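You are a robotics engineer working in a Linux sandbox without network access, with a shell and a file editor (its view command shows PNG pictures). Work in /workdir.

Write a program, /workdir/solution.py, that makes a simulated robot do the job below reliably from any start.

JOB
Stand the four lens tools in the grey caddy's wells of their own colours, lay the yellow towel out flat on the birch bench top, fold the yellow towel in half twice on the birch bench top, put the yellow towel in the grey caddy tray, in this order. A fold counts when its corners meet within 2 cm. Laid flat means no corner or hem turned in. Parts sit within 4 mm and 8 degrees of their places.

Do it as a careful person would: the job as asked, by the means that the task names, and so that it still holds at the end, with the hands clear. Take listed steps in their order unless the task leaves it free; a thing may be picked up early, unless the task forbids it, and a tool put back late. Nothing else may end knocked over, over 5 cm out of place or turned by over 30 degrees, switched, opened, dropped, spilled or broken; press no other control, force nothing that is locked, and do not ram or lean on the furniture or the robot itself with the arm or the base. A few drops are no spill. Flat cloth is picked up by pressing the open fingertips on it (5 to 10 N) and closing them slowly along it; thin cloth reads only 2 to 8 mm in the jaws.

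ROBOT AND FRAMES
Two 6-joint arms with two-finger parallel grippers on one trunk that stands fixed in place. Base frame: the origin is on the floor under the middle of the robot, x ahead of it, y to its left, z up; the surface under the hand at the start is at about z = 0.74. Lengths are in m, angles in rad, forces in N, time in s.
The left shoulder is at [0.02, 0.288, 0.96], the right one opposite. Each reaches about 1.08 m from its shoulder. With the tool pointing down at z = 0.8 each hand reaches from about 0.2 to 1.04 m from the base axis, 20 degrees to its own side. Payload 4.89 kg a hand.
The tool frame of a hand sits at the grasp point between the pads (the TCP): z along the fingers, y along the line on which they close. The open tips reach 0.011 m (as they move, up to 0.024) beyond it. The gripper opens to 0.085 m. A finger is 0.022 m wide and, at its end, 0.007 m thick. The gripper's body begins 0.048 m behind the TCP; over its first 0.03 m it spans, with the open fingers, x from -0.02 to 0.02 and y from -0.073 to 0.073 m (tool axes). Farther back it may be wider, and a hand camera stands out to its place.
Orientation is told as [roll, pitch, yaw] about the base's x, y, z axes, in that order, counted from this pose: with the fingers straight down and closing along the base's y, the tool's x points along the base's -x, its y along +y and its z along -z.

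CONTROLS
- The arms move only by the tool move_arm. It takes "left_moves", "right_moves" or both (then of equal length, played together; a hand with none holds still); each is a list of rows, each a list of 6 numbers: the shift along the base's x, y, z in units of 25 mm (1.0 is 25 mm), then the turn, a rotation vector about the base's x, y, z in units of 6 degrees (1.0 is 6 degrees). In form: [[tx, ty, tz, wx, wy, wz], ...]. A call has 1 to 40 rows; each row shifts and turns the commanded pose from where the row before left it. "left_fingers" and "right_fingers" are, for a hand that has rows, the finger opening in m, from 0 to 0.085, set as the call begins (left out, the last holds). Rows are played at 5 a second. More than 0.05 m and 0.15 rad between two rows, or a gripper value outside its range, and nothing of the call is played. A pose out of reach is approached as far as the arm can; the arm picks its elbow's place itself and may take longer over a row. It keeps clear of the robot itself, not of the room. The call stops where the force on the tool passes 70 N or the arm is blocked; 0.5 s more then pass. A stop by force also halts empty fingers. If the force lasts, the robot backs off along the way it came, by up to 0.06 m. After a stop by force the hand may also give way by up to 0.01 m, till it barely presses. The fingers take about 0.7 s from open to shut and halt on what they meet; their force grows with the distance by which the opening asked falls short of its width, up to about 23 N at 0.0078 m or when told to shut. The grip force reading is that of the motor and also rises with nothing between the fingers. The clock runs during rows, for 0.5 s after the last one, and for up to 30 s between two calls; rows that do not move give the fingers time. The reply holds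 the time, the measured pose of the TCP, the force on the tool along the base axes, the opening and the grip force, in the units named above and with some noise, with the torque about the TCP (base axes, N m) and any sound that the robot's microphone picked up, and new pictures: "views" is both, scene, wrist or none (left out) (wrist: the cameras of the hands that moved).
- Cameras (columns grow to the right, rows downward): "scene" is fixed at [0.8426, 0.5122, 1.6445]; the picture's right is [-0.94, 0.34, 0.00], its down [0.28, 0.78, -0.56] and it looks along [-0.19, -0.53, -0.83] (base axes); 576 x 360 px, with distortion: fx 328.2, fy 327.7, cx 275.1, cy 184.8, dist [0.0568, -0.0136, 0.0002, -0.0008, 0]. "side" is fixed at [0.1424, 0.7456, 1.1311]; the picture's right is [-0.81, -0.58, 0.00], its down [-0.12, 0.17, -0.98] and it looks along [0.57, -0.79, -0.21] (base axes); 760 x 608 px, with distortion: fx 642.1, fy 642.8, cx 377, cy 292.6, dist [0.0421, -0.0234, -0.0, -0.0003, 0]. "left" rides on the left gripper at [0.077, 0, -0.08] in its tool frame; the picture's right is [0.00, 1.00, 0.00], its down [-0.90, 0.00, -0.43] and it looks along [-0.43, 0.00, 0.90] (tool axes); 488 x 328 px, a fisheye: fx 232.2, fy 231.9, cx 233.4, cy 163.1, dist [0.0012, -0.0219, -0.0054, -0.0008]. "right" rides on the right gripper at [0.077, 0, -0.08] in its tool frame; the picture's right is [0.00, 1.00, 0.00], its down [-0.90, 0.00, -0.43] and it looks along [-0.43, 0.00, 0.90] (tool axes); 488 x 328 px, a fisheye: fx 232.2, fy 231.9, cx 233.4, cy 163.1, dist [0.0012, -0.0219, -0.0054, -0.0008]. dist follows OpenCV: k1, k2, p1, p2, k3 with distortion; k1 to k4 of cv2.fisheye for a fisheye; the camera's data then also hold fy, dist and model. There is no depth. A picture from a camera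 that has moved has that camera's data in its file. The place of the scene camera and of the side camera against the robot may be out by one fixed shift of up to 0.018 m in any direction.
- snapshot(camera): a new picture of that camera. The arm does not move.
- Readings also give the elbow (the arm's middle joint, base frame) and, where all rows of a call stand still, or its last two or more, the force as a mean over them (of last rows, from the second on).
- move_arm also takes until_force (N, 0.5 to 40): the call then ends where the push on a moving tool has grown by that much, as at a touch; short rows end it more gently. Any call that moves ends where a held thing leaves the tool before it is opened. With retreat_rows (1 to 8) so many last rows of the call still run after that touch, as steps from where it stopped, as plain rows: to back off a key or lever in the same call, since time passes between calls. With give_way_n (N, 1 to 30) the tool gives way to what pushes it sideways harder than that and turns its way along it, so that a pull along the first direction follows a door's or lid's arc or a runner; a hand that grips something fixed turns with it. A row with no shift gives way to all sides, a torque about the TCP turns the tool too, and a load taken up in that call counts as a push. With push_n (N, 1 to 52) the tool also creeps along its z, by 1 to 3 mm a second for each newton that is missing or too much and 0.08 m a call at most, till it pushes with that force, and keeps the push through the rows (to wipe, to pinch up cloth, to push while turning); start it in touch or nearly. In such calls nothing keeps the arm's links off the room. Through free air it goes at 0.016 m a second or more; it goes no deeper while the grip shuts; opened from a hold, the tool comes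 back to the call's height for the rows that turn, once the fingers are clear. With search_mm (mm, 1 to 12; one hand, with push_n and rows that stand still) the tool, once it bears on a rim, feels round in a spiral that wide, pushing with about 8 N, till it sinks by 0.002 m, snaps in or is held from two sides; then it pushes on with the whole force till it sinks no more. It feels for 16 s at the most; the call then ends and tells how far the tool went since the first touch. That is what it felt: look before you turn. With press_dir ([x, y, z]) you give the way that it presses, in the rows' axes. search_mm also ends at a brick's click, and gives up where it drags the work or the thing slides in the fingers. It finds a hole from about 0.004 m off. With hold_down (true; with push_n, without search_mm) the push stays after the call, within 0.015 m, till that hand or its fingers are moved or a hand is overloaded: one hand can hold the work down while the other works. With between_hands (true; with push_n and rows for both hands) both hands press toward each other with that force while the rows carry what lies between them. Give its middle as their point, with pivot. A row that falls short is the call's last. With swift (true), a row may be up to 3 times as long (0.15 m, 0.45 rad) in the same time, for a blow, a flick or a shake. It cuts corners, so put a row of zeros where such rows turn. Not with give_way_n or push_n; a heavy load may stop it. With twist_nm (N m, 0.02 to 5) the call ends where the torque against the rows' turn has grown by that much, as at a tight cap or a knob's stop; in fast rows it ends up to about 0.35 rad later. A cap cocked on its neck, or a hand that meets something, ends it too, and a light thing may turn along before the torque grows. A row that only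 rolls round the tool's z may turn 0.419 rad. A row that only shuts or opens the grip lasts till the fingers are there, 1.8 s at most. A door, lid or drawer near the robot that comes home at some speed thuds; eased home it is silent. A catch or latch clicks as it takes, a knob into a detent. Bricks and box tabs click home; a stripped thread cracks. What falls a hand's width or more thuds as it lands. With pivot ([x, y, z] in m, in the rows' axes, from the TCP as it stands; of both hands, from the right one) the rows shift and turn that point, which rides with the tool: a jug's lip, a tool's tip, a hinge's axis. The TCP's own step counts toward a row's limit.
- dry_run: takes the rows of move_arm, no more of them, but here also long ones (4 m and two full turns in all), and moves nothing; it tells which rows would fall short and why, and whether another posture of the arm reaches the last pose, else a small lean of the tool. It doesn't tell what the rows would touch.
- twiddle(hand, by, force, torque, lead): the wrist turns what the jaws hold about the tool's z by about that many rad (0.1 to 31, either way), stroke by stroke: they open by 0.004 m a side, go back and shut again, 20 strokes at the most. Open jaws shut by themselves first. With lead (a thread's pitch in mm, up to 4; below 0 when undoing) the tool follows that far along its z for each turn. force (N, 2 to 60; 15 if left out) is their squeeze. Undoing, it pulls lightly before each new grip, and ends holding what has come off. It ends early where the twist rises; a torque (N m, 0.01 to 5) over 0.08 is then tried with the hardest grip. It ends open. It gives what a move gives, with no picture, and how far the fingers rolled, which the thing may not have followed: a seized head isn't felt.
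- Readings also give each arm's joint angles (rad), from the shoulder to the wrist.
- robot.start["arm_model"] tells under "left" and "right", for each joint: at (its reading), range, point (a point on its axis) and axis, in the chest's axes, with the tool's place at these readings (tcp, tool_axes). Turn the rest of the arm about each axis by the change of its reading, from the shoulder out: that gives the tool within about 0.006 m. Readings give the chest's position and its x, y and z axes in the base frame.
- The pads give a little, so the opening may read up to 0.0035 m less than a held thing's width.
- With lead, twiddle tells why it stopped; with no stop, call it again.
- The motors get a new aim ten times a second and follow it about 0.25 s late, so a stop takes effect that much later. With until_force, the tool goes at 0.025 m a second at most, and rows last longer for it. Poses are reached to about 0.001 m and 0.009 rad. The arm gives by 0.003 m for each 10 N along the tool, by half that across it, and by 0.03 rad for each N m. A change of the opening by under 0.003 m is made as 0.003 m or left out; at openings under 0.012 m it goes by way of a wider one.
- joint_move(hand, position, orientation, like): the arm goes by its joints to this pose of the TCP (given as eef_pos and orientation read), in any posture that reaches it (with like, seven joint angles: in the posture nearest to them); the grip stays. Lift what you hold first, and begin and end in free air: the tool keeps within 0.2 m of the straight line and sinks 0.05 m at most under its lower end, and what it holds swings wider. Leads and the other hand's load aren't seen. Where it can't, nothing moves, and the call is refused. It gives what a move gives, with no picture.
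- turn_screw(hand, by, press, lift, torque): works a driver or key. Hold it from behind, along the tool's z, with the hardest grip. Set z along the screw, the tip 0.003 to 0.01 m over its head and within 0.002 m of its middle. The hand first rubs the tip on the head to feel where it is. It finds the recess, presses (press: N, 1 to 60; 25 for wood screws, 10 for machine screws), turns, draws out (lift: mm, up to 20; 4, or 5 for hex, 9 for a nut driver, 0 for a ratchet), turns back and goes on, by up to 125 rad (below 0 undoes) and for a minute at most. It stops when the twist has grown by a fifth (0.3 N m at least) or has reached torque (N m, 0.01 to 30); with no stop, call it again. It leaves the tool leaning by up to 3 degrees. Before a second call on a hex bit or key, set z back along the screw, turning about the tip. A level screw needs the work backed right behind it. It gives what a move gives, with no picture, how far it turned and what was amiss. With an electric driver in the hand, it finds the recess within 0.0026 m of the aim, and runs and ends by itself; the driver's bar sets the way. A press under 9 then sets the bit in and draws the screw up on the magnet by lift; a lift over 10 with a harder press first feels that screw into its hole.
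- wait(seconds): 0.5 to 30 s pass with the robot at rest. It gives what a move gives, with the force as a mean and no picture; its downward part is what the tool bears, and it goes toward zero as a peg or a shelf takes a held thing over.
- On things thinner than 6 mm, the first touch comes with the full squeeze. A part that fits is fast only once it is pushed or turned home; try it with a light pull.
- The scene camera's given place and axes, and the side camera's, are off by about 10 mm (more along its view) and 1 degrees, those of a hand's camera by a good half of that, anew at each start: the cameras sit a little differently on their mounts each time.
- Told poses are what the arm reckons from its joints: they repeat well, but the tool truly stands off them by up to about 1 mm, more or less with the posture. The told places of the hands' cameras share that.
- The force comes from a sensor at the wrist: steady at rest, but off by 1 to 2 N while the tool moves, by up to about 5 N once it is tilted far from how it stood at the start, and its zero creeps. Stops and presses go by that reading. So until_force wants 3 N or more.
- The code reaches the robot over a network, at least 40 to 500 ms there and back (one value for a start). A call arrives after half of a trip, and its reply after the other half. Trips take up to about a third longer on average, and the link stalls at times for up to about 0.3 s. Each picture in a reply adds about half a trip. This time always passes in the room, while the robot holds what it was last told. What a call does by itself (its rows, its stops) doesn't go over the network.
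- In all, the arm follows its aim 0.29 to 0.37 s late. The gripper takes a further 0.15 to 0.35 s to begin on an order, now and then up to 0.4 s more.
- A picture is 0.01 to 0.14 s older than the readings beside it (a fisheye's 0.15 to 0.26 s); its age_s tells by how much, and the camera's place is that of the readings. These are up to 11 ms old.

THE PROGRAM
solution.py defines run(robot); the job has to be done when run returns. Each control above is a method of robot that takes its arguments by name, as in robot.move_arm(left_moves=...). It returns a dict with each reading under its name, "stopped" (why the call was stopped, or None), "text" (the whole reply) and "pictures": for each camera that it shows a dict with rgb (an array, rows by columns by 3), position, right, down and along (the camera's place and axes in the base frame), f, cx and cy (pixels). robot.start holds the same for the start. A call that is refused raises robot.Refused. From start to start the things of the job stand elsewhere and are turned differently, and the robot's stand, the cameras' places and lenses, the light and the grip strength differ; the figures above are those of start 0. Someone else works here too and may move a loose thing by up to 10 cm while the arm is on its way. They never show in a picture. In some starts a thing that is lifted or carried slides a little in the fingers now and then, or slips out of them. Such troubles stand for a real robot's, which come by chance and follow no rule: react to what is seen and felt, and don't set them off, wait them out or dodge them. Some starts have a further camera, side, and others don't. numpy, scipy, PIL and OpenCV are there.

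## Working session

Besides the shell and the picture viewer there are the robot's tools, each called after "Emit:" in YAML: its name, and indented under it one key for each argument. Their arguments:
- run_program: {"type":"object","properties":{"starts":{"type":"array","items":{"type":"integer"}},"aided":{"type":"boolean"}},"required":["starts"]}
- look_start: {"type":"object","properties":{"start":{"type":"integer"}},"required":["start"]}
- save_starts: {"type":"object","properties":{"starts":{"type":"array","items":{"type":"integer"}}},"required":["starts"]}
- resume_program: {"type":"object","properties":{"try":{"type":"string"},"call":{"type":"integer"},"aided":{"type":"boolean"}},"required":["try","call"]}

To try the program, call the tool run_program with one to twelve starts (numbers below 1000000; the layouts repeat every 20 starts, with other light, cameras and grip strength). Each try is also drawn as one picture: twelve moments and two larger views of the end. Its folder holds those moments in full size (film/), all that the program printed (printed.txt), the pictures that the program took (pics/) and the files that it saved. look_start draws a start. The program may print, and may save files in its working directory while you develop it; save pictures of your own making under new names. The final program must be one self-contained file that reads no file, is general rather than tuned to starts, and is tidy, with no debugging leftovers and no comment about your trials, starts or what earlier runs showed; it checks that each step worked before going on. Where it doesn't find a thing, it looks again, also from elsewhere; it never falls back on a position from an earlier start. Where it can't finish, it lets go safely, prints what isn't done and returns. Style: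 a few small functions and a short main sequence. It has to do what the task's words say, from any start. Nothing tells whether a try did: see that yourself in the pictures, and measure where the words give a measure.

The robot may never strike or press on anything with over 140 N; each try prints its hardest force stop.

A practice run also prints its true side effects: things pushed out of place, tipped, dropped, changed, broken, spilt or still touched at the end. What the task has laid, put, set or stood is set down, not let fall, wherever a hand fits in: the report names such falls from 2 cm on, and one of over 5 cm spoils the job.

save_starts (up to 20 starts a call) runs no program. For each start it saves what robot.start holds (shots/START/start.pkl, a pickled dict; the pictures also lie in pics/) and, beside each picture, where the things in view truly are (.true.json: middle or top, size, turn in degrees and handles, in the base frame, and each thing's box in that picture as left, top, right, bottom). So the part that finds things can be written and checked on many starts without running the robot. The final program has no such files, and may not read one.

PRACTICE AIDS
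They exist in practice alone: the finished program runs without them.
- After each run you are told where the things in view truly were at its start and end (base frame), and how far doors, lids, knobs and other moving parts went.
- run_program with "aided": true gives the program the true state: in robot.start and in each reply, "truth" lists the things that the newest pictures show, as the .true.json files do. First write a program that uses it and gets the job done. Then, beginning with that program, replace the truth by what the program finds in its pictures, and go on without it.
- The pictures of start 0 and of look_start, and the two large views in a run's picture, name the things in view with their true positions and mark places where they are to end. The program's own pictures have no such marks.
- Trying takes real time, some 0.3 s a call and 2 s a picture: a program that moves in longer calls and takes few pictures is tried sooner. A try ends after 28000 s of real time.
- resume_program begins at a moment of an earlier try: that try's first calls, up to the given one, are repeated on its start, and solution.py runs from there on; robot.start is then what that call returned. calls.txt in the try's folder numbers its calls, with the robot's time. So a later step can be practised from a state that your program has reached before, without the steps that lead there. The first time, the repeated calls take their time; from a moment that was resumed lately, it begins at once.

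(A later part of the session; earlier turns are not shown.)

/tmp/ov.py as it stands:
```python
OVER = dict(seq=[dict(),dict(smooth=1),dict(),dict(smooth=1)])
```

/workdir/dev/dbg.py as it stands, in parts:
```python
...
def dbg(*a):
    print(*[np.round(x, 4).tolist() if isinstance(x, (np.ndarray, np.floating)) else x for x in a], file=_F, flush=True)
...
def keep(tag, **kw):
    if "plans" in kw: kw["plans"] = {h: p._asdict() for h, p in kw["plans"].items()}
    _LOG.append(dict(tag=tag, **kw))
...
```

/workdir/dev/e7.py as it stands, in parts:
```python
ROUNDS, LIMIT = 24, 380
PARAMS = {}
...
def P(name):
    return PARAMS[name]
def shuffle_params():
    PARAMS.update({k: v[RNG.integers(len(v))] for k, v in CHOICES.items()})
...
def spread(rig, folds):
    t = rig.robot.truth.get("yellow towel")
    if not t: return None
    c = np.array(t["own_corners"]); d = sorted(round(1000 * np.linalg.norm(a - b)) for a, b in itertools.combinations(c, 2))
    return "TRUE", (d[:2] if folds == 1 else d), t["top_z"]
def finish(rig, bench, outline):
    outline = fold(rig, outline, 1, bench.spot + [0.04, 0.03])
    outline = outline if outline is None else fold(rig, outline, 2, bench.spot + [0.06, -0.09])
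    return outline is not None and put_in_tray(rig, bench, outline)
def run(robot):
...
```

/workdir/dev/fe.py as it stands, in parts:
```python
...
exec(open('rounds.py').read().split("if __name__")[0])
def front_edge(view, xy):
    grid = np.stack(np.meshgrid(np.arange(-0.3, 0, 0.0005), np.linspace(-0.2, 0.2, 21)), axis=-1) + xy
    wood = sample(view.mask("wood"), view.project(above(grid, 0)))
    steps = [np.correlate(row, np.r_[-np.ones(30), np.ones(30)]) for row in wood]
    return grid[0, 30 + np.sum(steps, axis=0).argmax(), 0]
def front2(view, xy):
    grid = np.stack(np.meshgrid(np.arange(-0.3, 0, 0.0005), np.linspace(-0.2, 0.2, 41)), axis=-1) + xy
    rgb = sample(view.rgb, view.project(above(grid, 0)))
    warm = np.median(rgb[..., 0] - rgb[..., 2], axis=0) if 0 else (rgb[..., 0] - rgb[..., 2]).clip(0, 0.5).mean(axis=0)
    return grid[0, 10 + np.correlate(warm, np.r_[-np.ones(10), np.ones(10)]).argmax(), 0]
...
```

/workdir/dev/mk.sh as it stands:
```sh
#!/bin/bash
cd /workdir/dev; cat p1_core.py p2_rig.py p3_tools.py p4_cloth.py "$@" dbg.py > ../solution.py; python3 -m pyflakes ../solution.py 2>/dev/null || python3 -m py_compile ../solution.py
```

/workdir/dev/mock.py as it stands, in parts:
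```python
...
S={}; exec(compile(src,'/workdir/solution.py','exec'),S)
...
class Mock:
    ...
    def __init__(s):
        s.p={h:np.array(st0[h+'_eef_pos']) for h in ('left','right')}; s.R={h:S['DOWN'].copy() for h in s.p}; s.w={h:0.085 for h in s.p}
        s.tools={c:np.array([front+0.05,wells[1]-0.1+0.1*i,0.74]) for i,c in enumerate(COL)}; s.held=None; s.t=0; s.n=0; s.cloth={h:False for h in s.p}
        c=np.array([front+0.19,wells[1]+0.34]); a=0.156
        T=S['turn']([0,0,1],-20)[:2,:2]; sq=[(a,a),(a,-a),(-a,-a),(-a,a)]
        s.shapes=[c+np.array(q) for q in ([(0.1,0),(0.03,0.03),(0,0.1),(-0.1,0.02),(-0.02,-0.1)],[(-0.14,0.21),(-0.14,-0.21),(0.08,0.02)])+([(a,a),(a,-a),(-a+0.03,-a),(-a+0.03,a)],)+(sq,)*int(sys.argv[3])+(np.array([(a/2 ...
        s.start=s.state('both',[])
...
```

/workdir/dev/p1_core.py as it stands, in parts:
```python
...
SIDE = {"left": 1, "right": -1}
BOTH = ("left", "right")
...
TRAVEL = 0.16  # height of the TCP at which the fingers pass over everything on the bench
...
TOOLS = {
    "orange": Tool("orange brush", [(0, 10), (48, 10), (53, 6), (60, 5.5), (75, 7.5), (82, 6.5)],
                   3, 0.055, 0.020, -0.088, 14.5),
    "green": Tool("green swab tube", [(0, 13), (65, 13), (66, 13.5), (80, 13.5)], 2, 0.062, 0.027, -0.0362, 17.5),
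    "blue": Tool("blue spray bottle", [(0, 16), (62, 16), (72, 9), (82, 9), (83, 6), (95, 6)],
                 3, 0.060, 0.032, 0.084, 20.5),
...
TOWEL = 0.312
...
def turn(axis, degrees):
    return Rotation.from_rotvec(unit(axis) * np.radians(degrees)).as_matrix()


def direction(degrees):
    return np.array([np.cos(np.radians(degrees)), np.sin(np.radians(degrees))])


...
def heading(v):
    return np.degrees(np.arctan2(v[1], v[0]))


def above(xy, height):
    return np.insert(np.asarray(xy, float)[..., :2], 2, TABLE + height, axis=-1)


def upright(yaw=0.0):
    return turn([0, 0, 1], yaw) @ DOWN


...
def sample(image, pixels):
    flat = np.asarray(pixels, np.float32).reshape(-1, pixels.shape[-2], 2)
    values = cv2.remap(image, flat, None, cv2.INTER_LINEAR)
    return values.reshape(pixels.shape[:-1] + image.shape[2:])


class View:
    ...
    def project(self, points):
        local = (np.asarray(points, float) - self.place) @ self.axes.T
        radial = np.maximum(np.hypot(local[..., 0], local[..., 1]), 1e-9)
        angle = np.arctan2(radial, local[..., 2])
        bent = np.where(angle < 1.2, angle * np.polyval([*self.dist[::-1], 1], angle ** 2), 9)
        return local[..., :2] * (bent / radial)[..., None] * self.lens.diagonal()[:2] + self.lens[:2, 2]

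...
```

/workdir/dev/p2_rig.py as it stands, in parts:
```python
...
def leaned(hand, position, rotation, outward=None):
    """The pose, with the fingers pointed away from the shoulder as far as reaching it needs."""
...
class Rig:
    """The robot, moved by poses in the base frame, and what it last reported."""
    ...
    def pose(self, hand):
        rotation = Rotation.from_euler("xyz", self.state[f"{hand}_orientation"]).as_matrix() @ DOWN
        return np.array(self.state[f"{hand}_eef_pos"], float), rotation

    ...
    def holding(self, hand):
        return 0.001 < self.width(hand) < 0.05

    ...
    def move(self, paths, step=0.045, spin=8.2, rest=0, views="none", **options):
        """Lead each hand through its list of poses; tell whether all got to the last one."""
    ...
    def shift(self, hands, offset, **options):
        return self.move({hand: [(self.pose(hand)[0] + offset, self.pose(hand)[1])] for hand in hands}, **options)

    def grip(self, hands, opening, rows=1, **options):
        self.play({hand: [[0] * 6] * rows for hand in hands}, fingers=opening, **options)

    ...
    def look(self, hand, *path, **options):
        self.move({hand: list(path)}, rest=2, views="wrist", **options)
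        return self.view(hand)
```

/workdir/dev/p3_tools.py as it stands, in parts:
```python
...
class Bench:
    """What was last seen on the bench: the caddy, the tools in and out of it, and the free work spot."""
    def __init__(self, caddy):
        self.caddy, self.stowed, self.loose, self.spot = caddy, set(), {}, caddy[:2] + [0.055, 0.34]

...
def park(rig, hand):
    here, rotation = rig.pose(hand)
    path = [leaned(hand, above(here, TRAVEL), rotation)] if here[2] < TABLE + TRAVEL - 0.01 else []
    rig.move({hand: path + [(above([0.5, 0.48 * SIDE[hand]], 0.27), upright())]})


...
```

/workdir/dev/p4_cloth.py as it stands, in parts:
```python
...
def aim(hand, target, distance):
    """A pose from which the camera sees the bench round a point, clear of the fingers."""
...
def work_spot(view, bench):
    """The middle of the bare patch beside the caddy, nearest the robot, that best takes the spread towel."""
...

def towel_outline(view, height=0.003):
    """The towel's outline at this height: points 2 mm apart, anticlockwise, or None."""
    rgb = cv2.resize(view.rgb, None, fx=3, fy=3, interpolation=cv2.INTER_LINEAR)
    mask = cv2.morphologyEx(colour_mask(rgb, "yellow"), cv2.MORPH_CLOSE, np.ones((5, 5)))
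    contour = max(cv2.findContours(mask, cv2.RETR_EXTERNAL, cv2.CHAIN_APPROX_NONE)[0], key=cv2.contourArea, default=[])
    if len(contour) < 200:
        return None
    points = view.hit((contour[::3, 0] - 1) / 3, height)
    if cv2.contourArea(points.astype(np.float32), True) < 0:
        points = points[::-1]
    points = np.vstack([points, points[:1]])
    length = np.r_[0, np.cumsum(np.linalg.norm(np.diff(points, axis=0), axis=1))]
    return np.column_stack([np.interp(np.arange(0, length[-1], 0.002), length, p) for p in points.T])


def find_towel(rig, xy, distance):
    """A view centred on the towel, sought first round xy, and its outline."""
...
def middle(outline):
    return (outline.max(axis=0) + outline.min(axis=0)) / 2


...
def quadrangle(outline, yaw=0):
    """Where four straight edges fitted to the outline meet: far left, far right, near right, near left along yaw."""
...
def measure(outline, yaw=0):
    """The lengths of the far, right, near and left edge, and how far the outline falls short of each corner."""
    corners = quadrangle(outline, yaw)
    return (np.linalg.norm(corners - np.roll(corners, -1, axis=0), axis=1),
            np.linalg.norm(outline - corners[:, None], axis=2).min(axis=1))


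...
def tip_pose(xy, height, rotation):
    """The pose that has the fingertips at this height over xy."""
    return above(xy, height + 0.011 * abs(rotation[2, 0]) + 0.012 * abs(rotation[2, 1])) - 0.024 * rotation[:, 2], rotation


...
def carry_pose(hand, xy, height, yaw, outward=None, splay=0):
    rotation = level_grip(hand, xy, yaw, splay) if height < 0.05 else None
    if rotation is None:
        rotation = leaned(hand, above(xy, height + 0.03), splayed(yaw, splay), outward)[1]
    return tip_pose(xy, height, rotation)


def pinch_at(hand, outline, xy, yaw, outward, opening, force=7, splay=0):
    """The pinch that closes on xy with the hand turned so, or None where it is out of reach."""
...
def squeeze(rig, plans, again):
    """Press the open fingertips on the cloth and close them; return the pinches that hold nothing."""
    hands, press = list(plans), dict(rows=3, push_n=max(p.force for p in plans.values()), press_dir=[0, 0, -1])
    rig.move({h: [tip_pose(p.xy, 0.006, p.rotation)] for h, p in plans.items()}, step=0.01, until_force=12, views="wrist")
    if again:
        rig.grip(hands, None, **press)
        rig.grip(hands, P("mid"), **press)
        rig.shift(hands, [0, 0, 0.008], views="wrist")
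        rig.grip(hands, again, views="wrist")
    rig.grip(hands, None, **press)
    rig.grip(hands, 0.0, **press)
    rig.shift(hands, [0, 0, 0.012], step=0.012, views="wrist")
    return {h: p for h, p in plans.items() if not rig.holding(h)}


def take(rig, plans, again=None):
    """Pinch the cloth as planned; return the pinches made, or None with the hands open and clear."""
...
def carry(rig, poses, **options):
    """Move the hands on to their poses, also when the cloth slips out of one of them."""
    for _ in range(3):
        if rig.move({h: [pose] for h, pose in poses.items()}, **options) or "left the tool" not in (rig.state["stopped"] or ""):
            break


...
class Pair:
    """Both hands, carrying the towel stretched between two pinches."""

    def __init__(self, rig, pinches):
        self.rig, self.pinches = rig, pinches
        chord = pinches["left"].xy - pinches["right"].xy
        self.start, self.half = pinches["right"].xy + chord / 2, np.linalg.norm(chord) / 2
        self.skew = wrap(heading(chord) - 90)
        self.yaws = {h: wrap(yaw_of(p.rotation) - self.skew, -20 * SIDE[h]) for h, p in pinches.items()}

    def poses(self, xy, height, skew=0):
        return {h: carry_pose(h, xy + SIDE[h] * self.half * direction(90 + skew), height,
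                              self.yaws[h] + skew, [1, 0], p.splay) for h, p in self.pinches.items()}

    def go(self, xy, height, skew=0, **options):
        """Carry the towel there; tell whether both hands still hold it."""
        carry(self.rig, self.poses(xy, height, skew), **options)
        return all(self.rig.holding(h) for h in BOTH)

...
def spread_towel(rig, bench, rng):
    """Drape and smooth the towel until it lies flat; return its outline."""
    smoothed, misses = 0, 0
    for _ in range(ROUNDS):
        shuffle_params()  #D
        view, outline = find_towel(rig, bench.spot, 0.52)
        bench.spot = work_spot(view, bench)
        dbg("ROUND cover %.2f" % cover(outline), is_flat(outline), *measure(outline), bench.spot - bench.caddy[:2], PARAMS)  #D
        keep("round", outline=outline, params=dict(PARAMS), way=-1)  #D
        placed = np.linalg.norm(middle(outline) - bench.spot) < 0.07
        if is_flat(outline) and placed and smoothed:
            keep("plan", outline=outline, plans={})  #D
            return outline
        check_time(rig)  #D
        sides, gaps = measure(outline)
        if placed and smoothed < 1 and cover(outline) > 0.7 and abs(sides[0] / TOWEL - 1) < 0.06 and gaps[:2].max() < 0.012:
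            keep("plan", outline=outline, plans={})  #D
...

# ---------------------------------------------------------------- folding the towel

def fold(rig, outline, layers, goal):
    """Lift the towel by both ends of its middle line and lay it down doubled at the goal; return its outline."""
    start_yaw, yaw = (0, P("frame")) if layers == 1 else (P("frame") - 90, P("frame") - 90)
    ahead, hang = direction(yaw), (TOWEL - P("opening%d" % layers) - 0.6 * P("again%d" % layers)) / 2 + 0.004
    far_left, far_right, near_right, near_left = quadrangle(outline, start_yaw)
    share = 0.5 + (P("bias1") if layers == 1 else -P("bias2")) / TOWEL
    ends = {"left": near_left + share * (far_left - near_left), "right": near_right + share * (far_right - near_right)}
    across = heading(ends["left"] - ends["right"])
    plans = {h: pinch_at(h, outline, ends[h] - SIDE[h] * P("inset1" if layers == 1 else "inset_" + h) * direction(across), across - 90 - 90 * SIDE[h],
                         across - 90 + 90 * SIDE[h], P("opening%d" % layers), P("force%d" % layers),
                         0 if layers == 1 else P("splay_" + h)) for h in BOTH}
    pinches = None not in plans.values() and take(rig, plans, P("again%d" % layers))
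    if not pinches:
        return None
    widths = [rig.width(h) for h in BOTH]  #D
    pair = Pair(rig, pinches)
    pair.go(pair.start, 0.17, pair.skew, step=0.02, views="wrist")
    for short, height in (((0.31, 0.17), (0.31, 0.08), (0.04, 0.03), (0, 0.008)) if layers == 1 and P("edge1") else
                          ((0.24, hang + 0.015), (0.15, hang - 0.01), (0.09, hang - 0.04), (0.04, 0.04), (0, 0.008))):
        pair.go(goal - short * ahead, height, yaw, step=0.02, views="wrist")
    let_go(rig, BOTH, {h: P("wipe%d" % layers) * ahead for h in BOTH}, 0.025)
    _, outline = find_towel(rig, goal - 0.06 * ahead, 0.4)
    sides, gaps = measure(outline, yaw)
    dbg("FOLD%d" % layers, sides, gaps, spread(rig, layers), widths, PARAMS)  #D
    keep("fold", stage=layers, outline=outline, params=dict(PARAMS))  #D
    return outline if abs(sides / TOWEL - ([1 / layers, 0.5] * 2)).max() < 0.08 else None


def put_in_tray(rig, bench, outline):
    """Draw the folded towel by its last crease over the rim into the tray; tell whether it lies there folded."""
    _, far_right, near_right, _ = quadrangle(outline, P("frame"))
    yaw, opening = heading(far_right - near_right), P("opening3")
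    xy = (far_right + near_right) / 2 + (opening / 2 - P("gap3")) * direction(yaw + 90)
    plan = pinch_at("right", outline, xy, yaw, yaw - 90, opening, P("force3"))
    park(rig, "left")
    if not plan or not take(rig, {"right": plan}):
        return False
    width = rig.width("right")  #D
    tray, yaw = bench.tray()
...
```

```bash
cd /workdir/dev; mkdir -p old/v11; cp p*.py e7.py old/v11/; python3 - <<'EOF'
import re
s=open('p4_cloth.py').read()
i=s.index('# ---------------------------------------------------------------- folding the towel')
s=s[:i]+'''# ---------------------------------------------------------------- folding the towel

def fold(rig, outline, layers, goal):
    """Lift the towel by both ends of its middle line and lay it down doubled, the crease at the goal; return its outline."""
    skew, ahead = (-90, direction(-90)) if layers == 1 else (0, direction(180))
    corners = quadrangle(outline, skew)
    ends = {"left": corners[[0, 3]].mean(axis=0), "right": corners[[1, 2]].mean(axis=0)}
    across = heading(ends["left"] - ends["right"])
    plans = {h: pinch_at(h, outline, ends[h] - SIDE[h] * P("inset%d" % layers) * direction(across),
                         across - 180 * (h == "left" and layers == 2), across - 90 + 90 * SIDE[h], P("opening%d" % layers),
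                         P("force%d" % layers), 16 * (h == "right" or layers == 2)) for h in BOTH}
    pinches = None not in plans.values() and take(rig, plans, P("again%d" % layers))
    if not pinches:
        return None
    widths = [rig.width(h) for h in BOTH]  #D
    pair = Pair(rig, pinches, None)
    pair.go(pair.start, 0.17, pair.skew, step=0.02, views="wrist")
    hang = (TOWEL - P("opening%d" % layers) - 0.6 * P("again%d" % layers)) / 2 + 0.004
    for short, height in ((0.24, hang + 0.015), (0.15, hang - 0.01), (0.09, hang - 0.04), (0.04, 0.04), (0, P("drop%d" % layers))):
        pair.go(goal - (short + 0.022) * ahead, height, skew, step=0.02, views="wrist")
    tilt = turn([ahead[1], -ahead[0], 0], -P("tilt%d" % layers))
    rig.move({h: [(above(p + 0.024 * r[:, 2], P("drop%d" % layers)) - 0.024 * (tilt @ r)[:, 2], tilt @ r)] for h in BOTH for p, r in [rig.pose(h)]}, views="wrist")
    rig.grip(BOTH, P("release%d" % layers), views="wrist")
    rig.move({h: [(p - 0.05 * r[:, 2], r), leaned(h, above(p, TRAVEL), r)] for h in BOTH for p, r in [rig.pose(h)]}, step=0.025, views="wrist")
    _, outline = find_towel(rig, goal - 0.08 * ahead, 0.4)
    sides, gaps = measure(outline)
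    dbg("FOLD%d" % layers, sides, gaps, spread(rig, layers), widths, PARAMS)  #D
    keep("fold", stage=layers, outline=outline, params=dict(PARAMS))  #D
    return outline if abs(sides / TOWEL - ([0.5, 1 / layers] * 2)).max() < 0.08 else None


def push_to_edge(rig, bench, outline):
    """Push the folded towel from behind until its crease stands out over the bench's front edge."""
    corners = quadrangle(outline)
    back, travel = corners[:2].mean(axis=0) + [0.011, 0], corners[2:, 0].mean() - bench.front + P("overhang")
    rig.move({"left": [tip_pose(back + [0.008, 0], 0.05, upright())]}, fingers=0.07)
    rig.move({"left": [tip_pose(back + [0.008, 0], -0.012, upright())]}, step=0.01, until_force=4, views="wrist")
    rig.shift(["left"], [-0.008 - travel, 0, 0], step=0.008, push_n=3, press_dir=[0, 0, -1], views="wrist")
    rig.shift(["left"], [0.008, 0, 0.002])
    park(rig, "left")
    return np.array([bench.front, corners[2:, 1].mean()])


def take_at_edge(rig, xy):
    """Bring the right hand's lower finger up under the cloth that stands out over the edge, and close."""
    rotation = turn([0, 1, 0], -P("slant")) @ upright(-90)
    finger = rotation @ [0, -0.04, 0.0135]
    poses = [(above(xy - [short, 0], height) - finger, rotation) for short, height in ((0.07, 0.1), (0.06, 0), (0.006, -0.036), (0.006, 0.008))]
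    rig.move({"right": poses[:2]}, fingers=0.08, views="wrist")
    rig.move({"right": poses[2:3]}, step=0.01, until_force=5, views="both")
    rig.move({"right": poses[3:]}, step=0.01, views="both")
    rig.grip(["right"], 0.0, views="both")
    return rig.holding("right")


def put_in_tray(rig, bench, outline):
    """Hang the folded towel from its last crease and draw it over the rim into the tray."""
    xy = push_to_edge(rig, bench, outline)
    if not take_at_edge(rig, xy):
        return False
    width = rig.width("right")  #D
    tray, yaw = bench.tray()
    left = direction(yaw + 90)
    carry(rig, {"right": carry_pose("right", xy + [0.07, 0], 0.17, -90)}, step=0.02, views="both")
    for short, height in ((0.25, 0.16), (0.17, 0.13), (0.11, 0.09), (0.04, 0.05), (0, P("drop3"))):
        carry(rig, {"right": carry_pose("right", tray + (short - 0.06) * left, height, yaw)}, step=0.02, views="wrist")
    rig.grip(["right"], P("release3"), views="wrist")
    rig.shift(["right"], [0, 0, 0.12], step=0.025)
    outline = towel_outline(rig.look("right", aim("right", tray, 0.33), fingers=0.085), 0.008)
    dbg("TRAY", *measure(outline), middle(outline) - tray, spread(rig, 2), [width], PARAMS)  #D
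    keep("fold", stage=3, outline=outline, params=dict(PARAMS))  #D
    return True
'''
s=s.replace('''    def __init__(self, rig, pinches):
        self.rig, self.pinches = rig, pinches''','''    def __init__(self, rig, pinches, outward=(1, 0)):
        self.rig, self.pinches, self.outward = rig, pinches, outward''').replace('self.yaws[h] + skew, [1, 0], p.splay)','self.yaws[h] + skew, self.outward, p.splay)')
s=s.replace('''    hands, press = list(plans), dict(rows=3, push_n=max(p.force for p in plans.values()), press_dir=[0, 0, -1])
''','''    hands, press = list(plans), dict(rows=3, push_n=max(p.force for p in plans.values()), press_dir=[0, 0, -1])
    settle = dict(press, rows=7)
''').replace('''        rig.grip(hands, None, **press)
        rig.grip(hands, P("mid")''','''        rig.grip(hands, None, **settle)
        rig.grip(hands, P("mid")''').replace('''    rig.grip(hands, None, **press)
    rig.grip(hands, 0.0''','''    rig.grip(hands, None, **settle)
    rig.grip(hands, 0.0''')
s=s.replace('''def towel_outline(view''','''def front_edge(view, xy):
    """The x of the bench's front edge on the near side of a point."""
    grid = np.stack(np.meshgrid(np.arange(-0.3, 0, 0.0005), np.linspace(-0.25, 0.25, 41)), axis=-1) + xy
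    rgb = sample(view.rgb, view.project(above(grid, 0)))
    warmth = (rgb[..., 0] - rgb[..., 2]).clip(0, 0.5)
    return np.median([grid[0, 10 + np.correlate(row, np.repeat([-1, 1], 10)).argmax(), 0] for row in warmth])


def towel_outline(view''')
s=s.replace('''        bench.spot = work_spot(view, bench)
''','''        bench.spot = work_spot(view, bench)
        bench.front = bench.front or front_edge(view, bench.spot)
''')
open('p4_cloth.py','w').write(s)
s=open('p3_tools.py').read()
s=s.replace("self.caddy, self.stowed, self.loose, self.spot = caddy, set(), {}, caddy[:2] + [0.055, 0.34]","self.caddy, self.stowed, self.loose = caddy, set(), {}\n        self.spot, self.front = caddy[:2] + [0.055, 0.34], None")
open('p3_tools.py','w').write(s)
s=open('e7.py').read()
i=s.index("               edge1="); j=s.index("def P(")
s=s[:i]+'''               inset1=(0.018,), opening1=(0.045,), force1=(7,), again1=(0,), drop1=(0.008,), tilt1=(0,), release1=(0.025,),
               inset2=(0.027,), opening2=(0.045,), again2=(0.045,), mid=(0.012,), force2=(13,), drop2=(0.014,), tilt2=(35,), release2=(0.02,),
               overhang=(0.028,), slant=(50,), drop3=(0.018,), release3=(0.04,))
'''+s[j:]
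s=s.replace('''    outline = fold(rig, outline, 1, bench.spot + [0.04, 0.03])
    outline = outline if outline is None else fold(rig, outline, 2, bench.spot + [0.06, -0.09])
''','''    outline = fold(rig, outline, 1, np.array([bench.front + 0.18, bench.spot[1] - 0.12]))
    outline = outline if outline is None else fold(rig, outline, 2, np.array([bench.front + 0.012, bench.spot[1] - 0.05]))
''')
open('e8.py','w').write(s)
EOF
cat > x8.py <<'EOF'
def run(robot):
    global RNG, LIMIT
    RNG = np.random.default_rng(1); LIMIT = 2000
    shuffle_params(); PARAMS.update(OVER)
    rig, rng = Rig(robot), np.random.default_rng(0)
    rig.mounts = {h: np.array(m) for h, m in BASE["mounts"].items()}
    bench = Bench(np.array(BASE["caddy"])); bench.stowed = set(TOOLS); bench.spot = bench.caddy[:2] + [0.05, 0.37]
    keep("mounts", mounts=rig.mounts, caddy=bench.caddy)
    view, outline = find_towel(rig, bench.spot, 0.45)
    bench.front = front_edge(view, bench.spot); dbg("REPORT front", bench.front - bench.caddy[0])
    keep("plan", outline=outline, plans={})
    if OVER.get("stage", 1) <= 1: outline = fold(rig, outline, 1, np.array([bench.front + 0.18, bench.spot[1] - 0.12]))
    if outline is not None and OVER.get("stage", 1) <= 2: outline = fold(rig, outline, 2, np.array([bench.front + 0.012, bench.spot[1] - 0.05]))
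    if outline is not None and OVER.get("last", 3) == 3: put_in_tray(rig, bench, outline)
EOF
cat > ov.sh <<'EOF'
#!/bin/bash
# ov.sh xN.py RUN.START "overrides"
cd /workdir/dev; python3 - "$2" > /tmp/ov.py <<'PY'
import sys,pickle
r,s=sys.argv[1].split('.'); m=[e for e in pickle.load(open(f'../runs/{r}_start{s}/log.pkl','rb')) if e['tag']=='mounts'][0]
print('BASE =',dict(mounts={h:v.tolist() for h,v in m['mounts'].items()},caddy=m['caddy'].tolist()))
PY
echo "OVER = dict($3)" >> /tmp/ov.py; ./mk.sh ${E:-e8.py} $1 /tmp/ov.py
EOF
cat mock.py | head -60; ./ov.sh x8.py 030.63 "stage=1"
```

```text
"""Kinematic stand-in with painted pictures: only for catching exceptions and unreachable poses."""
import sys,pickle,os,time; import numpy as np, cv2
from scipy.spatial.transform import Rotation as Rot
os.makedirs('/tmp/mock',exist_ok=True); src=open('/workdir/solution.py').read(); os.chdir('/tmp/mock')
S={}; exec(compile(src,'/workdir/solution.py','exec'),S)
bx,by=(float(a) for a in sys.argv[1:3]); front=bx-0.3325; wells=np.array([front+0.134,by-0.5,0])
st0=pickle.load(open('/workdir/shots/0/start.pkl','rb')); P0=st0['pictures']['left']
COL=dict(red=(170,35,40),orange=(210,100,20),green=(40,120,50),blue=(30,80,170))
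class Refused(Exception): pass
class Mock:
    Refused=Refused
    def __init__(s):
        s.p={h:np.array(st0[h+'_eef_pos']) for h in ('left','right')}; s.R={h:S['DOWN'].copy() for h in s.p}; s.w={h:0.085 for h in s.p}
        s.tools={c:np.array([front+0.05,wells[1]-0.1+0.1*i,0.74]) for i,c in enumerate(COL)}; s.held=None; s.t=0; s.n=0; s.cloth={h:False for h in s.p}
        c=np.array([front+0.19,wells[1]+0.34]); a=0.156
        T=S['turn']([0,0,1],-20)[:2,:2]; sq=[(a,a),(a,-a),(-a,-a),(-a,a)]
        s.shapes=[c+np.array(q) for q in ([(0.1,0),(0.03,0.03),(0,0.1),(-0.1,0.02),(-0.02,-0.1)],[(-0.14,0.21),(-0.14,-0.21),(0.08,0.02)])+([(a,a),(a,-a),(-a+0.03,-a),(-a+0.03,a)],)+(sq,)*int(sys.argv[3])+(np.array([(a/2,a),(a/2,-a),(-a/2,-a),(-a/2,a)])@T+[-0.02,0.025],np.array(sq)/2@T+[0.03,0.025],[(0.17,-0.26),(0.17,-0.42),(0.01,-0.42),(0.01,-0.26)])]
        s.start=s.state('both',[])
    def pic(s,h):
        R,p=s.R[h],s.p[h]; ax=np.array([[0,1,0],[-0.9026,0,-0.4305],[-0.4305,0,0.9026]])@R.T
        d=dict(P0,position=p+R@[0.077,0,-0.08],right=ax[0],down=ax[1],along=ax[2]); v=S['View'](d,np.zeros(6))
        im=np.full((328,488,3),90,np.uint8); px=np.mgrid[0:328,0:488][::-1].reshape(2,-1).T
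        if not hasattr(s,'loc'): s.loc=v.rays(px)@ax.T
        r=s.loc@ax; xy=v.place[:2]+r[:,:2]*((0.74-v.place[2])/np.minimum(r[:,2:],-1e-3)); f=im.reshape(-1,3)
        f[(xy[:,0]>front)&(xy[:,0]<front+0.665)&(xy[:,1]>by-0.7)&(xy[:,1]<by+0.7)]=(190,157,107)
        f[(abs(xy[:,0]-wells[0]-0.114)<0.14)&(abs(xy[:,1]-wells[1])<0.118)]=(60,60,62)
        f[np.linalg.norm(xy-[front+0.22,wells[1]+0.66],axis=1)<0.1]=(30,110,110)
        m=cv2.fillPoly(np.zeros((2000,2000),np.uint8),[np.round((s.shapes[0]+[0,1])*1000).astype(np.int32)],1)
        ij=np.clip(np.round((xy+[0,1])*1000),0,1999).astype(int); f[m[ij[:,1],ij[:,0]]>0]=(190,160,45)
        a=np.linspace(0,6.283,24); ring=np.c_[np.cos(a),np.sin(a),0*a]; discs=[]
        for c,t in S['TOOLS'].items():
            discs+=[(np.r_[S['well_place'](wells,c),0.74+z],t.well_radius/1000,COL[c]) for z in np.linspace(0.003,0.0265,12)]
            pr=np.array(t.profile)/1000
            discs+=[(s.tools[c]+[0,0,z],np.interp(z,*pr.T),COL[c] if z<=pr[t.coloured-1,0] else (220,220,220)) for z in np.linspace(0,pr[-1,0],40)]
        for c,r,col in sorted(discs,key=lambda d:d[0][2]):
            q=v.project(c+r*ring)
            if abs(q).max()<900: cv2.fillConvexPoly(im,np.round(q*16).astype(np.int32),col,cv2.LINE_AA,4)
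        return dict(d,rgb=im)
    def state(s,views,hands,stopped=None):
        d=dict(t=s.t,stopped=stopped,text='',pictures={h:s.pic(h) for h in (s.p if views=='both' else hands if views=='wrist' else [])})
        for h in s.p:
            d.update({h+'_eef_pos':s.p[h].round(4).tolist(),h+'_orientation':Rot.from_matrix(s.R[h]@S['DOWN']).as_euler('xyz').round(3).tolist(),h+'_ft_force':[0,0,0],h+'_moment':[0,0,0],h+'_gripper_width':s.w[h],h+'_gripper_force':0 if s.w[h]>0.01 and not (s.held and h=="right") else 30})
        return d
    def snapshot(s,camera): return dict(stopped=None,text='',pictures={camera:s.pic(camera)})
    def move_arm(s,views='none',**k):
        hands=[h for h in s.p if h+'_moves' in k]; stopped=None; drop=False
        assert len({len(k[h+'_moves']) for h in hands})==1
        for h in hands:
            rows=np.array(k[h+'_moves']); assert len(rows)<=40 and np.linalg.norm(rows[:,:3],axis=1).max()<=2 and np.linalg.norm(rows[:,3:],axis=1).max()*6<=8.59
            w=k.get(h+'_fingers')
            if w is not None:
                assert 0<=w<=0.085; s.w[h]=w
                near=[c for c,q in s.tools.items() if np.linalg.norm(q[:2]-s.p[h][:2])<0.01 and s.p[h][2]<q[2]+0.08]
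                if w==0 and near: s.held=near[0]; s.w[h]=S['TOOLS'][near[0]].grip_width
                elif w==0: s.cloth[h]='push_n' in k; s.w[h]=0.002*s.cloth[h]
                else:
                    drop|=s.cloth[h]; s.cloth[h]=False
                    if h=='right': s.held=None
                s.pre={**getattr(s,'pre',{}),h:w}
            for i,r in enumerate(rows):
```

```bash
cd /workdir/dev; sed -n 60,100p mock.py; python3 - <<'EOF'
s=open('mock.py').read()
s=s.replace("np.array([(a/2,a),(a/2,-a),(-a/2,-a),(-a/2,a)])@T+[-0.02,0.025],np.array(sq)/2@T+[0.03,0.025]","np.array([(a,a/2),(a,-a/2),(-a,-a/2),(-a,a/2)])+[-0.01,-0.01],np.array(sq)/2+[-0.098,-0.02]")
s=s.replace("s.cloth[h]='push_n' in k;","s.cloth[h]='push_n' in k or s.p[h][0]<front+0.02;")
open('mock.py','w').write(s)
EOF
./mk.sh e8.py; for a in "0.95 0.35" "0.75 0.35" "0.75 0.15" "0.95 0.15"; do echo "== $a"; timeout 500 python3 mock.py $a 3 2>&1 | tail -8 | cut -c1-200; grep -E "^(FOLD|TRAY|GIVE)" /tmp/mock/dbg.txt | cut -c1-100; done
```

```text
            for i,r in enumerate(rows):
                d=r[:3]*0.025
                if 'until_force' in k and ((s.held and s.tools[s.held][2]+d[2]<0.743) or (s.cloth[h] and i>4 and len(hands)>1)): stopped='force'; break
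                s.p[h]=s.p[h]+d; s.R[h]=Rot.from_rotvec(r[3:]*6,degrees=True).as_matrix()@s.R[h]
                if h=='right' and s.held: s.tools[s.held]=s.tools[s.held]+d
                if np.linalg.norm(S['wrist_joints'](h,s.p[h],s.R[h])[-1]-S['shoulder'](h))>0.815: print('REACH',s.n+1,i,h,s.p[h].round(3),s.R[h][:,2].round(2))
            if 'push_n' in k: s.p[h][2]=0.7655
        if drop and len(s.shapes)>1: s.shapes.pop(0)
        if not S['arms_apart']({h:(s.p[h],s.R[h]) for h in s.p}): print('NEAR',s.n+1)
        s.t+=0.6+0.2*len(rows); s.n+=1
        return s.state(views,hands,stopped)
S['run'](Mock()); print('done')
== 0.95 0.35
done
FOLD1 [0.3098, 0.3104, 0.3101, 0.3095] [0.0021, 0.0013, 0.0012, 0.0004] None [0.002, 0.002] {'sweep'
FOLD1 [0.3097, 0.3103, 0.3101, 0.3096] [0.0018, 0.0012, 0.0007, 0.0009] None [0.002, 0.002] {'sweep'
FOLD1 [0.1548, 0.3087, 0.1557, 0.3092] [0.0007, 0.0004, 0.0007, 0.0009] None [0.002, 0.002] {'sweep'
FOLD2 [0.1552, 0.1534, 0.1552, 0.1545] [0.0011, 0.0008, 0.0011, 0.0008] None [0.002, 0.002] {'sweep'
TRAY [0.1565, 0.1572, 0.1567, 0.1573] [0.0006, 0.0008, 0.001, 0.0006] [0.0024, 0.0005] None [np.floa
== 0.75 0.35
done
FOLD1 [0.3098, 0.31, 0.3098, 0.3108] [0.0007, 0.0009, 0.0007, 0.0013] None [0.002, 0.002] {'sweep': 
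FOLD1 [0.3097, 0.3105, 0.31, 0.3113] [0.0006, 0.0019, 0.0003, 0.0008] None [0.002, 0.002] {'sweep': 
FOLD1 [0.155, 0.3113, 0.1557, 0.3104] [0.0015, 0.0023, 0.0012, 0.0006] None [0.002, 0.002] {'sweep':
FOLD2 [0.1552, 0.156, 0.1553, 0.1553] [0.0017, 0.0012, 0.0012, 0.0003] None [0.002, 0.002] {'sweep':
TRAY [0.1575, 0.1585, 0.1556, 0.1584] [0.0008, 0.0009, 0.0007, 0.0003] [0.005, 0.0001] None [np.floa
== 0.75 0.15
done
FOLD1 [0.3097, 0.3113, 0.309, 0.3103] [0.0011, 0.0011, 0.0015, 0.001] None [0.002, 0.002] {'sweep': 
FOLD1 [0.3097, 0.3114, 0.309, 0.3102] [0.0011, 0.001, 0.0014, 0.0007] None [0.002, 0.002] {'sweep': 
FOLD1 [0.1548, 0.3108, 0.1555, 0.3107] [0.0006, 0.0007, 0.0013, 0.0006] None [0.002, 0.002] {'sweep'
FOLD2 [0.155, 0.155, 0.1551, 0.1548] [0.0013, 0.0009, 0.0005, 0.0011] None [0.002, 0.002] {'sweep': 
TRAY [0.1574, 0.1583, 0.1556, 0.1583] [0.0008, 0.0006, 0.0004, 0.0005] [0.0049, 0.0003] None [np.flo
== 0.95 0.15
NEAR 162
NEAR 163
NEAR 164
NEAR 189
NEAR 190
NEAR 191
NEAR 192
done
FOLD1 [0.309, 0.3101, 0.3094, 0.3081] [0.0016, 0.0021, 0.0006, 0.0011] None [0.002, 0.002] {'sweep':
FOLD1 [0.3091, 0.31, 0.3094, 0.3081] [0.0008, 0.0019, 0.0012, 0.0008] None [0.002, 0.002] {'sweep': 
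FOLD1 [0.1547, 0.3092, 0.155, 0.3092] [0.0009, 0.001, 0.0011, 0.0008] None [0.002, 0.002] {'sweep': 
FOLD2 [0.1543, 0.1532, 0.1555, 0.1535] [0.0008, 0.0013, 0.0007, 0.0013] None [0.002, 0.002] {'sweep'
TRAY [0.1564, 0.1563, 0.1569, 0.1563] [0.0011, 0.0011, 0.0011, 0.0012] [0.0028, 0.0003] None [np.flo
```

```bash
cd /workdir/dev; grep -E "^#(16[0-6]|18[89]|19[0-3]) " /tmp/mock/dbg.txt | sed 's/F\[[^]]*\]//g' | cut -c1-170; sed -i 's/P("force%d" % layers), 16 \* (h == "right" or layers == 2))/P("force%d" % layers), 16 if layers == 2 else 24 * (h == "right"))/' p4_cloth.py; ./mk.sh e8.py; python3 mock.py 0.95 0.15 1 | tail; ./ov.sh x8.py 030.63 "stage=1"
```

```text
#160 t=307.4 r=13 4 L [0.9253, -0.0477, 0.8064] [0, -24, -1]  w0.0020/30 R [0.6532, -0.0477, 0.8061] [0, -16, -1]  w0.0020/30 {'views': 'wrist'} 
#161 t=308.6 r=13 3 L [0.9224, -0.0878, 0.7742] [0, -32, -1]  w0.0020/30 R [0.6532, -0.0878, 0.7741] [0, -16, -1]  w0.0020/30 {'views': 'wrist'} 
#162 t=309.4 r=13 1 L [0.9224, -0.0878, 0.7683] [0, -32, -1]  w0.0020/30 R [0.6532, -0.0878, 0.7711] [0, -16, -1]  w0.0020/30 {'views': 'wrist'} 
#163 t=310.2 r=13 1 L [0.9224, -0.0878, 0.7683] [0, -32, -1]  w0.0250/0 R [0.6532, -0.0878, 0.7711] [0, -16, -1]  w0.0250/0 {'views': 'wrist', 'left_fingers': 0.025, 'rig
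#164 t=312.0 r=13 6 L [0.9224, -0.0878, 0.9] [0, -32, -1]  w0.0250/0 R [0.6532, -0.0878, 0.9] [0, -16, -1]  w0.0250/0 {'views': 'wrist'} 
#165 t=314.6 r=13 10 L [0.7723, -0.0298, 1.0498] [0, -3, 0]  w0.0850/0 R [0.6474, -0.4099, 1.02] [0, 0, 0]  w0.0850/0 {'views': 'wrist', 'left_fingers': 0.085, 'right_fin
#166 t=316.2 r=13 5 L [0.7322, 0.0101, 1.1619] [0, -6, 0]  w0.0850/0 R [0.6615, -0.3699, 1.02] [0, 0, 0]  w0.0850/0 {'views': 'wrist', 'left_fingers': 0.085, 'right_finge
#188 t=356.6 r=15 4 L [0.926, -0.0477, 0.8064] [0, -24, -1]  w0.0020/30 R [0.6526, -0.0477, 0.8061] [0, -16, -1]  w0.0020/30 {'views': 'wrist'} 
#189 t=357.8 r=15 3 L [0.923, -0.0877, 0.7741] [0, -32, -1]  w0.0020/30 R [0.6527, -0.0878, 0.7741] [0, -16, -1]  w0.0020/30 {'views': 'wrist'} 
#190 t=358.6 r=15 1 L [0.923, -0.0877, 0.7684] [0, -32, -1]  w0.0020/30 R [0.6527, -0.0878, 0.7711] [0, -16, -1]  w0.0020/30 {'views': 'wrist'} 
#191 t=359.4 r=15 1 L [0.923, -0.0877, 0.7684] [0, -32, -1]  w0.0250/0 R [0.6527, -0.0878, 0.7711] [0, -16, -1]  w0.0250/0 {'views': 'wrist', 'left_fingers': 0.025, 'righ
#192 t=361.4 r=15 7 L [0.923, -0.0877, 0.9] [0, -32, -1]  w0.0250/0 R [0.6527, -0.0878, 0.9] [0, -16, -1]  w0.0250/0 {'views': 'wrist'} 
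#193 t=364.0 r=15 10 L [0.7723, -0.0299, 1.0498] [0, -3, 0]  w0.0850/0 R [0.6474, -0.4099, 1.02] [0, 0, 0]  w0.0850/0 {'views': 'wrist', 'left_fingers': 0.085, 'right_fin
NEAR 133
NEAR 134
NEAR 135
NEAR 136
done
```

```bash
cd /workdir/dev; ./ov.sh x8.py 021.8 "stage=1"; ls ../runs | tail -25 | tr '\n' ' '
```

```text
025_start47 025_start48 025_start49 025_start50 025_start51 025_start52 025_start53 025_start54 025_start55 026_start8 027_start8 028_start8 029_start8 030_start56 030_start57 030_start58 030_start59 030_start60 030_start61 030_start62 030_start63 030_start66 030_start67 030_start68 030_start69 
```

Emit:
resume_program:
  try: "021_start8"
  call: 135
  aided: true

```text
start 8: the program ran to its end; ended at 378 s after 4 calls; force stops 0; side effects: none; picture: runs/031_start8/film.png
truly, at the start (base frame, m): blue spray bottle middle [0.616, -0.183, 0.787], turned 16.0 degrees; red blower middle [0.58, 0.147, 0.796], turned 15.0 degrees; green swab tube middle [0.636, -0.287, 0.78], turned -158.0 degrees; orange brush middle [0.598, -0.082, 0.781], turned -56.0 degrees; yellow towel middle [0.769, 0.212, 0.759], its own corners [[0.795, 0.225, 0.745], [0.88, 0.221, 0.757], [0.708, 0.121, 0.741], [0.648, 0.191, 0.741]], 26% lying open; birch bench top top [0.902, 0.35, 0.74], turned -90.0 degrees; grey caddy tray top [0.845, -0.15, 0.744], turned -90.0 degrees; grey caddy middle [0.817, -0.15, 0.753], turned -90.0 degrees; teal t-shirt middle [0.792, 0.563, 0.784], its own corners (two of the hem, then the upper outer ends) [[0.698, 0.555, 0.743], [0.802, 0.581, 0.742], [0.711, 0.434, 0.752], [0.723, 0.622, 0.741]], the middle of its top edge [0.902, 0.531, 0.745], 12% lying open
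truly, at the end (base frame, m): blue spray bottle middle [0.704, -0.067, 0.791], turned 16.0 degrees; red blower middle [0.705, -0.127, 0.8], turned -30.0 degrees; green swab tube middle [0.642, -0.171, 0.753], turned -147.0 degrees; orange brush middle [0.704, -0.237, 0.785], turned -63.0 degrees; yellow towel middle [0.798, 0.183, 0.742], its own corners [[0.965, 0.329, 0.741], [0.652, 0.346, 0.741], [0.632, 0.034, 0.743], [0.942, 0.04, 0.741]], 97% lying open; birch bench top top [0.902, 0.35, 0.74], turned -90.0 degrees; grey caddy tray top [0.845, -0.15, 0.744], turned -90.0 degrees; grey caddy middle [0.817, -0.15, 0.753], turned -90.0 degrees; teal t-shirt middle [0.792, 0.563, 0.784], its own corners (two of the hem, then the upper outer ends) [[0.698, 0.555, 0.743], [0.802, 0.581, 0.742], [0.711, 0.434, 0.752], [0.723, 0.622, 0.741]], the middle of its top edge [0.902, 0.531, 0.745], 12% lying open
```

```bash
cd /workdir/dev; cat ../runs/031_start8/dbg.txt | cut -c1-260
```

```text
#1 t=371.2 r=3 4 L [0.7909, 0.219, 1.0982] [0, 9, 0] F[-0.6, 0.6, -0.1] w0.0853/0 R [0.6043, -0.2496, 1.0202] [0, 0, 0] F[0.4, -0.3, -0.1] w0.0853/0 {'views': 'wrist', 'left_fingers': 0.085, 'right_fingers': 0.085}
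      towel [[0.965, 0.329, 0.741], [0.652, 0.346, 0.741], [0.632, 0.034, 0.743], [0.942, 0.04, 0.741]] 0.754 0.97
REPORT front -0.143
#2 t=375.0 r=8 16 L [0.9356, 0.1812, 0.8267] [0, -1, -1] F[-0.3, 0.0, -0.2] w0.0451/0 R [0.6507, 0.1885, 0.8161] [0, -24, -1] F[-0.2, 1.4, 0.0] w0.0451/0 {'views': 'wrist', 'left_fingers': 0.045, 'right_fingers': 0.045} left hand out of reach, approached as fa
#3 t=376.6 r=9 1 L [0.9355, 0.1813, 0.8269] [0, -1, -1] F[-0.2, -0.2, -0.2] w0.0405/0 R [0.6507, 0.1883, 0.8161] [0, -24, -1] F[-0.1, 1.2, 0.0] w0.0405/0 {'left_fingers': 0.04, 'right_fingers': 0.04}
#4 t=377.8 r=12 2 L [0.9356, 0.182, 0.9005] [-1, -3, -1] F[-0.5, 0.0, -0.4] w0.0405/0 R [0.651, 0.1883, 0.8822] [0, -24, -1] F[-0.3, 0.7, -0.8] w0.0405/0 {'views': 'wrist'} right hand out of reach, approached as far as the arm can: row 2 (row 2: the arm would 
```

```bash
cd /workdir/dev; python3 - <<'EOF'
import pickle
for e in pickle.load(open('../runs/031_start8/log.pkl','rb')):
    if e['tag']=='pic' and e['n'] in (2,4):
        print([l for l in e['st']['text'].split('\n') if not l.startswith(('chest','t:')) and ('reach' in l or 'joint' in l or 'elbow' in l)])
EOF
grep -n "wrist_joints\|def " base.py | head -30
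```

```text
['left_joint angles: [0.117, 1.25, 0.0, 0.391, 1.653, 1.566, 0.096]', 'left_elbow: [0.46, 0.366, 1.094]', 'left hand out of reach, approached as far as the arm can: row 14 (row 14: the arm would meet the other arm; short by 0.013 m and 0.017 rad)', 'right_joint angles: [0.721, 0.941, 0.0, 1.176, 2.433, 1.852, 0.698]', 'right_elbow: [0.313, -0.188, 1.2101]', "left joints allow a turn about the tool's z of: [3.142, -2.967]", "right joints allow a turn about the tool's z of: [2.269, -3.665]"]
['left_joint angles: [0.113, 1.162, 0.0, 0.389, 1.614, 1.557, 0.093]', 'left_elbow: [0.4469, 0.3691, 1.129]', 'right_joint angles: [0.721, 0.862, 0.0, 1.141, 2.318, 1.85, 0.698]', 'right_elbow: [0.2981, -0.2019, 1.2369]', 'right hand out of reach, approached as far as the arm can: row 2 (row 2: the arm would meet the other arm; short by 0.018 m and 0.0 rad)', "left joints allow a turn about the tool's z of: [3.142, -2.967]", "right joints allow a turn about the tool's z of: [2.269, -3.665]"]
5:def orient(yaw=0.0, pitch=0.0, roll=0.0):
8:    def __init__(s, robot):
10:    def pose(s, h):
12:    def rows(s, h, pts, step, n=None):
21:    def go(s, left=None, right=None, step=0.04, still=0, **kw):
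31:    def hold(s, h, n=3, **kw):
34:    def note(s, hs, t0):
39:    def snap(s, cam):
41:    def save(s):
43:def truth(st, name):
```

```bash
cd /workdir/dev; python3 - <<'EOF'
s=open('p4_cloth.py').read()
i=s.index('def fold(rig'); j=s.index('    pinches = None not in plans.values() and take(rig, plans, P("again')
s=s[:i]+'''def fold(rig, outline, layers, goal):
    """Lift the towel by both ends of its middle line and lay it down doubled, the crease at the goal; return its outline."""
    skew, ahead = (15, direction(15)) if layers == 1 else (0, direction(180))
    corners = quadrangle(outline, 0 if layers == 1 else -75)
    ends = {"left": corners[[0, 3]].mean(axis=0), "right": corners[[1, 2]].mean(axis=0)}
    across = heading(ends["left"] - ends["right"])
    plans = {h: pinch_at(h, outline, ends[h] - SIDE[h] * P("inset%d" % layers) * direction(across),
                         across - 90 - 90 * SIDE[h], across - 90 + 90 * SIDE[h], P("opening%d" % layers),
                         P("force%d" % layers), 0 if layers == 1 else P("splay_" + h)) for h in BOTH}
'''+s[j:]
s=s.replace('''    hang = (TOWEL - P("opening''','''    if layers == 2:
        pair.go((pair.start + goal - 0.26 * ahead) / 2, 0.17, (pair.skew + skew) / 2, step=0.02)
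    hang = (TOWEL - P("opening''')
s=s.replace("pair = Pair(rig, pinches, None)","pair = Pair(rig, pinches)").replace("pinches, outward=(1, 0)):\n        self.rig, self.pinches, self.outward = rig, pinches, outward","pinches):\n        self.rig, self.pinches = rig, pinches").replace('self.yaws[h] + skew, self.outward, p.splay)','self.yaws[h] + skew, [1, 0], p.splay)')
s=s.replace("([0.5, 1 / layers] * 2)","([1 / layers, 0.5] * 2)")
open('p4_cloth.py','w').write(s)
for f in ('e8.py','x8.py'):
    s=open(f).read()
    s=s.replace("np.array([bench.front + 0.18, bench.spot[1] - 0.12])","bench.spot + [0.05, 0.03]").replace("inset2=(0.027,),","inset2=(0.027,), splay_left=(4,), splay_right=(28,),")
    open(f,'w').write(s)
s=open('mock.py').read()
s=s.replace("np.array([(a,a/2),(a,-a/2),(-a,-a/2),(-a,a/2)])+[-0.01,-0.01]","np.array([(a/2,a),(a/2,-a),(-a/2,-a),(-a/2,a)])@S['turn']([0,0,1],-15)[:2,:2]+[-0.03,0.04]")
open('mock.py','w').write(s)
EOF
./mk.sh e8.py; python3 mock.py 0.95 0.3 1 | tail;  ./ov.sh x8.py 021.8 "stage=1"
```

```text
done
```

Emit:
resume_program:
  try: "021_start8"
  call: 135
  aided: true

```text
start 8: the program ran to its end; ended at 463 s after 36 calls; force stops 0; side effects: none; picture: runs/032_start8/film.png
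truly, at the start (base frame, m): blue spray bottle middle [0.616, -0.183, 0.787], turned 16.0 degrees; red blower middle [0.58, 0.147, 0.796], turned 15.0 degrees; green swab tube middle [0.636, -0.287, 0.78], turned -158.0 degrees; orange brush middle [0.598, -0.082, 0.781], turned -56.0 degrees; yellow towel middle [0.769, 0.212, 0.759], its own corners [[0.795, 0.225, 0.745], [0.88, 0.221, 0.757], [0.708, 0.121, 0.741], [0.648, 0.191, 0.741]], 26% lying open; birch bench top top [0.902, 0.35, 0.74], turned -90.0 degrees; grey caddy tray top [0.845, -0.15, 0.744], turned -90.0 degrees; grey caddy middle [0.817, -0.15, 0.753], turned -90.0 degrees; teal t-shirt middle [0.792, 0.563, 0.784], its own corners (two of the hem, then the upper outer ends) [[0.698, 0.555, 0.743], [0.802, 0.581, 0.742], [0.711, 0.434, 0.752], [0.723, 0.622, 0.741]], the middle of its top edge [0.902, 0.531, 0.745], 12% lying open
truly, at the end (base frame, m): blue spray bottle middle [0.704, -0.067, 0.791], turned 16.0 degrees; red blower middle [0.705, -0.127, 0.8], turned -30.0 degrees; green swab tube middle [0.642, -0.171, 0.753], turned -147.0 degrees; orange brush middle [0.704, -0.237, 0.785], turned -63.0 degrees; yellow towel middle [0.653, 0.174, 0.748], its own corners [[0.742, 0.148, 0.753], [0.709, 0.091, 0.741], [0.717, 0.08, 0.753], [0.721, 0.095, 0.748]], 27% lying open; birch bench top top [0.902, 0.35, 0.74], turned -90.0 degrees; grey caddy tray top [0.845, -0.15, 0.744], turned -90.0 degrees; grey caddy middle [0.817, -0.15, 0.753], turned -90.0 degrees
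```

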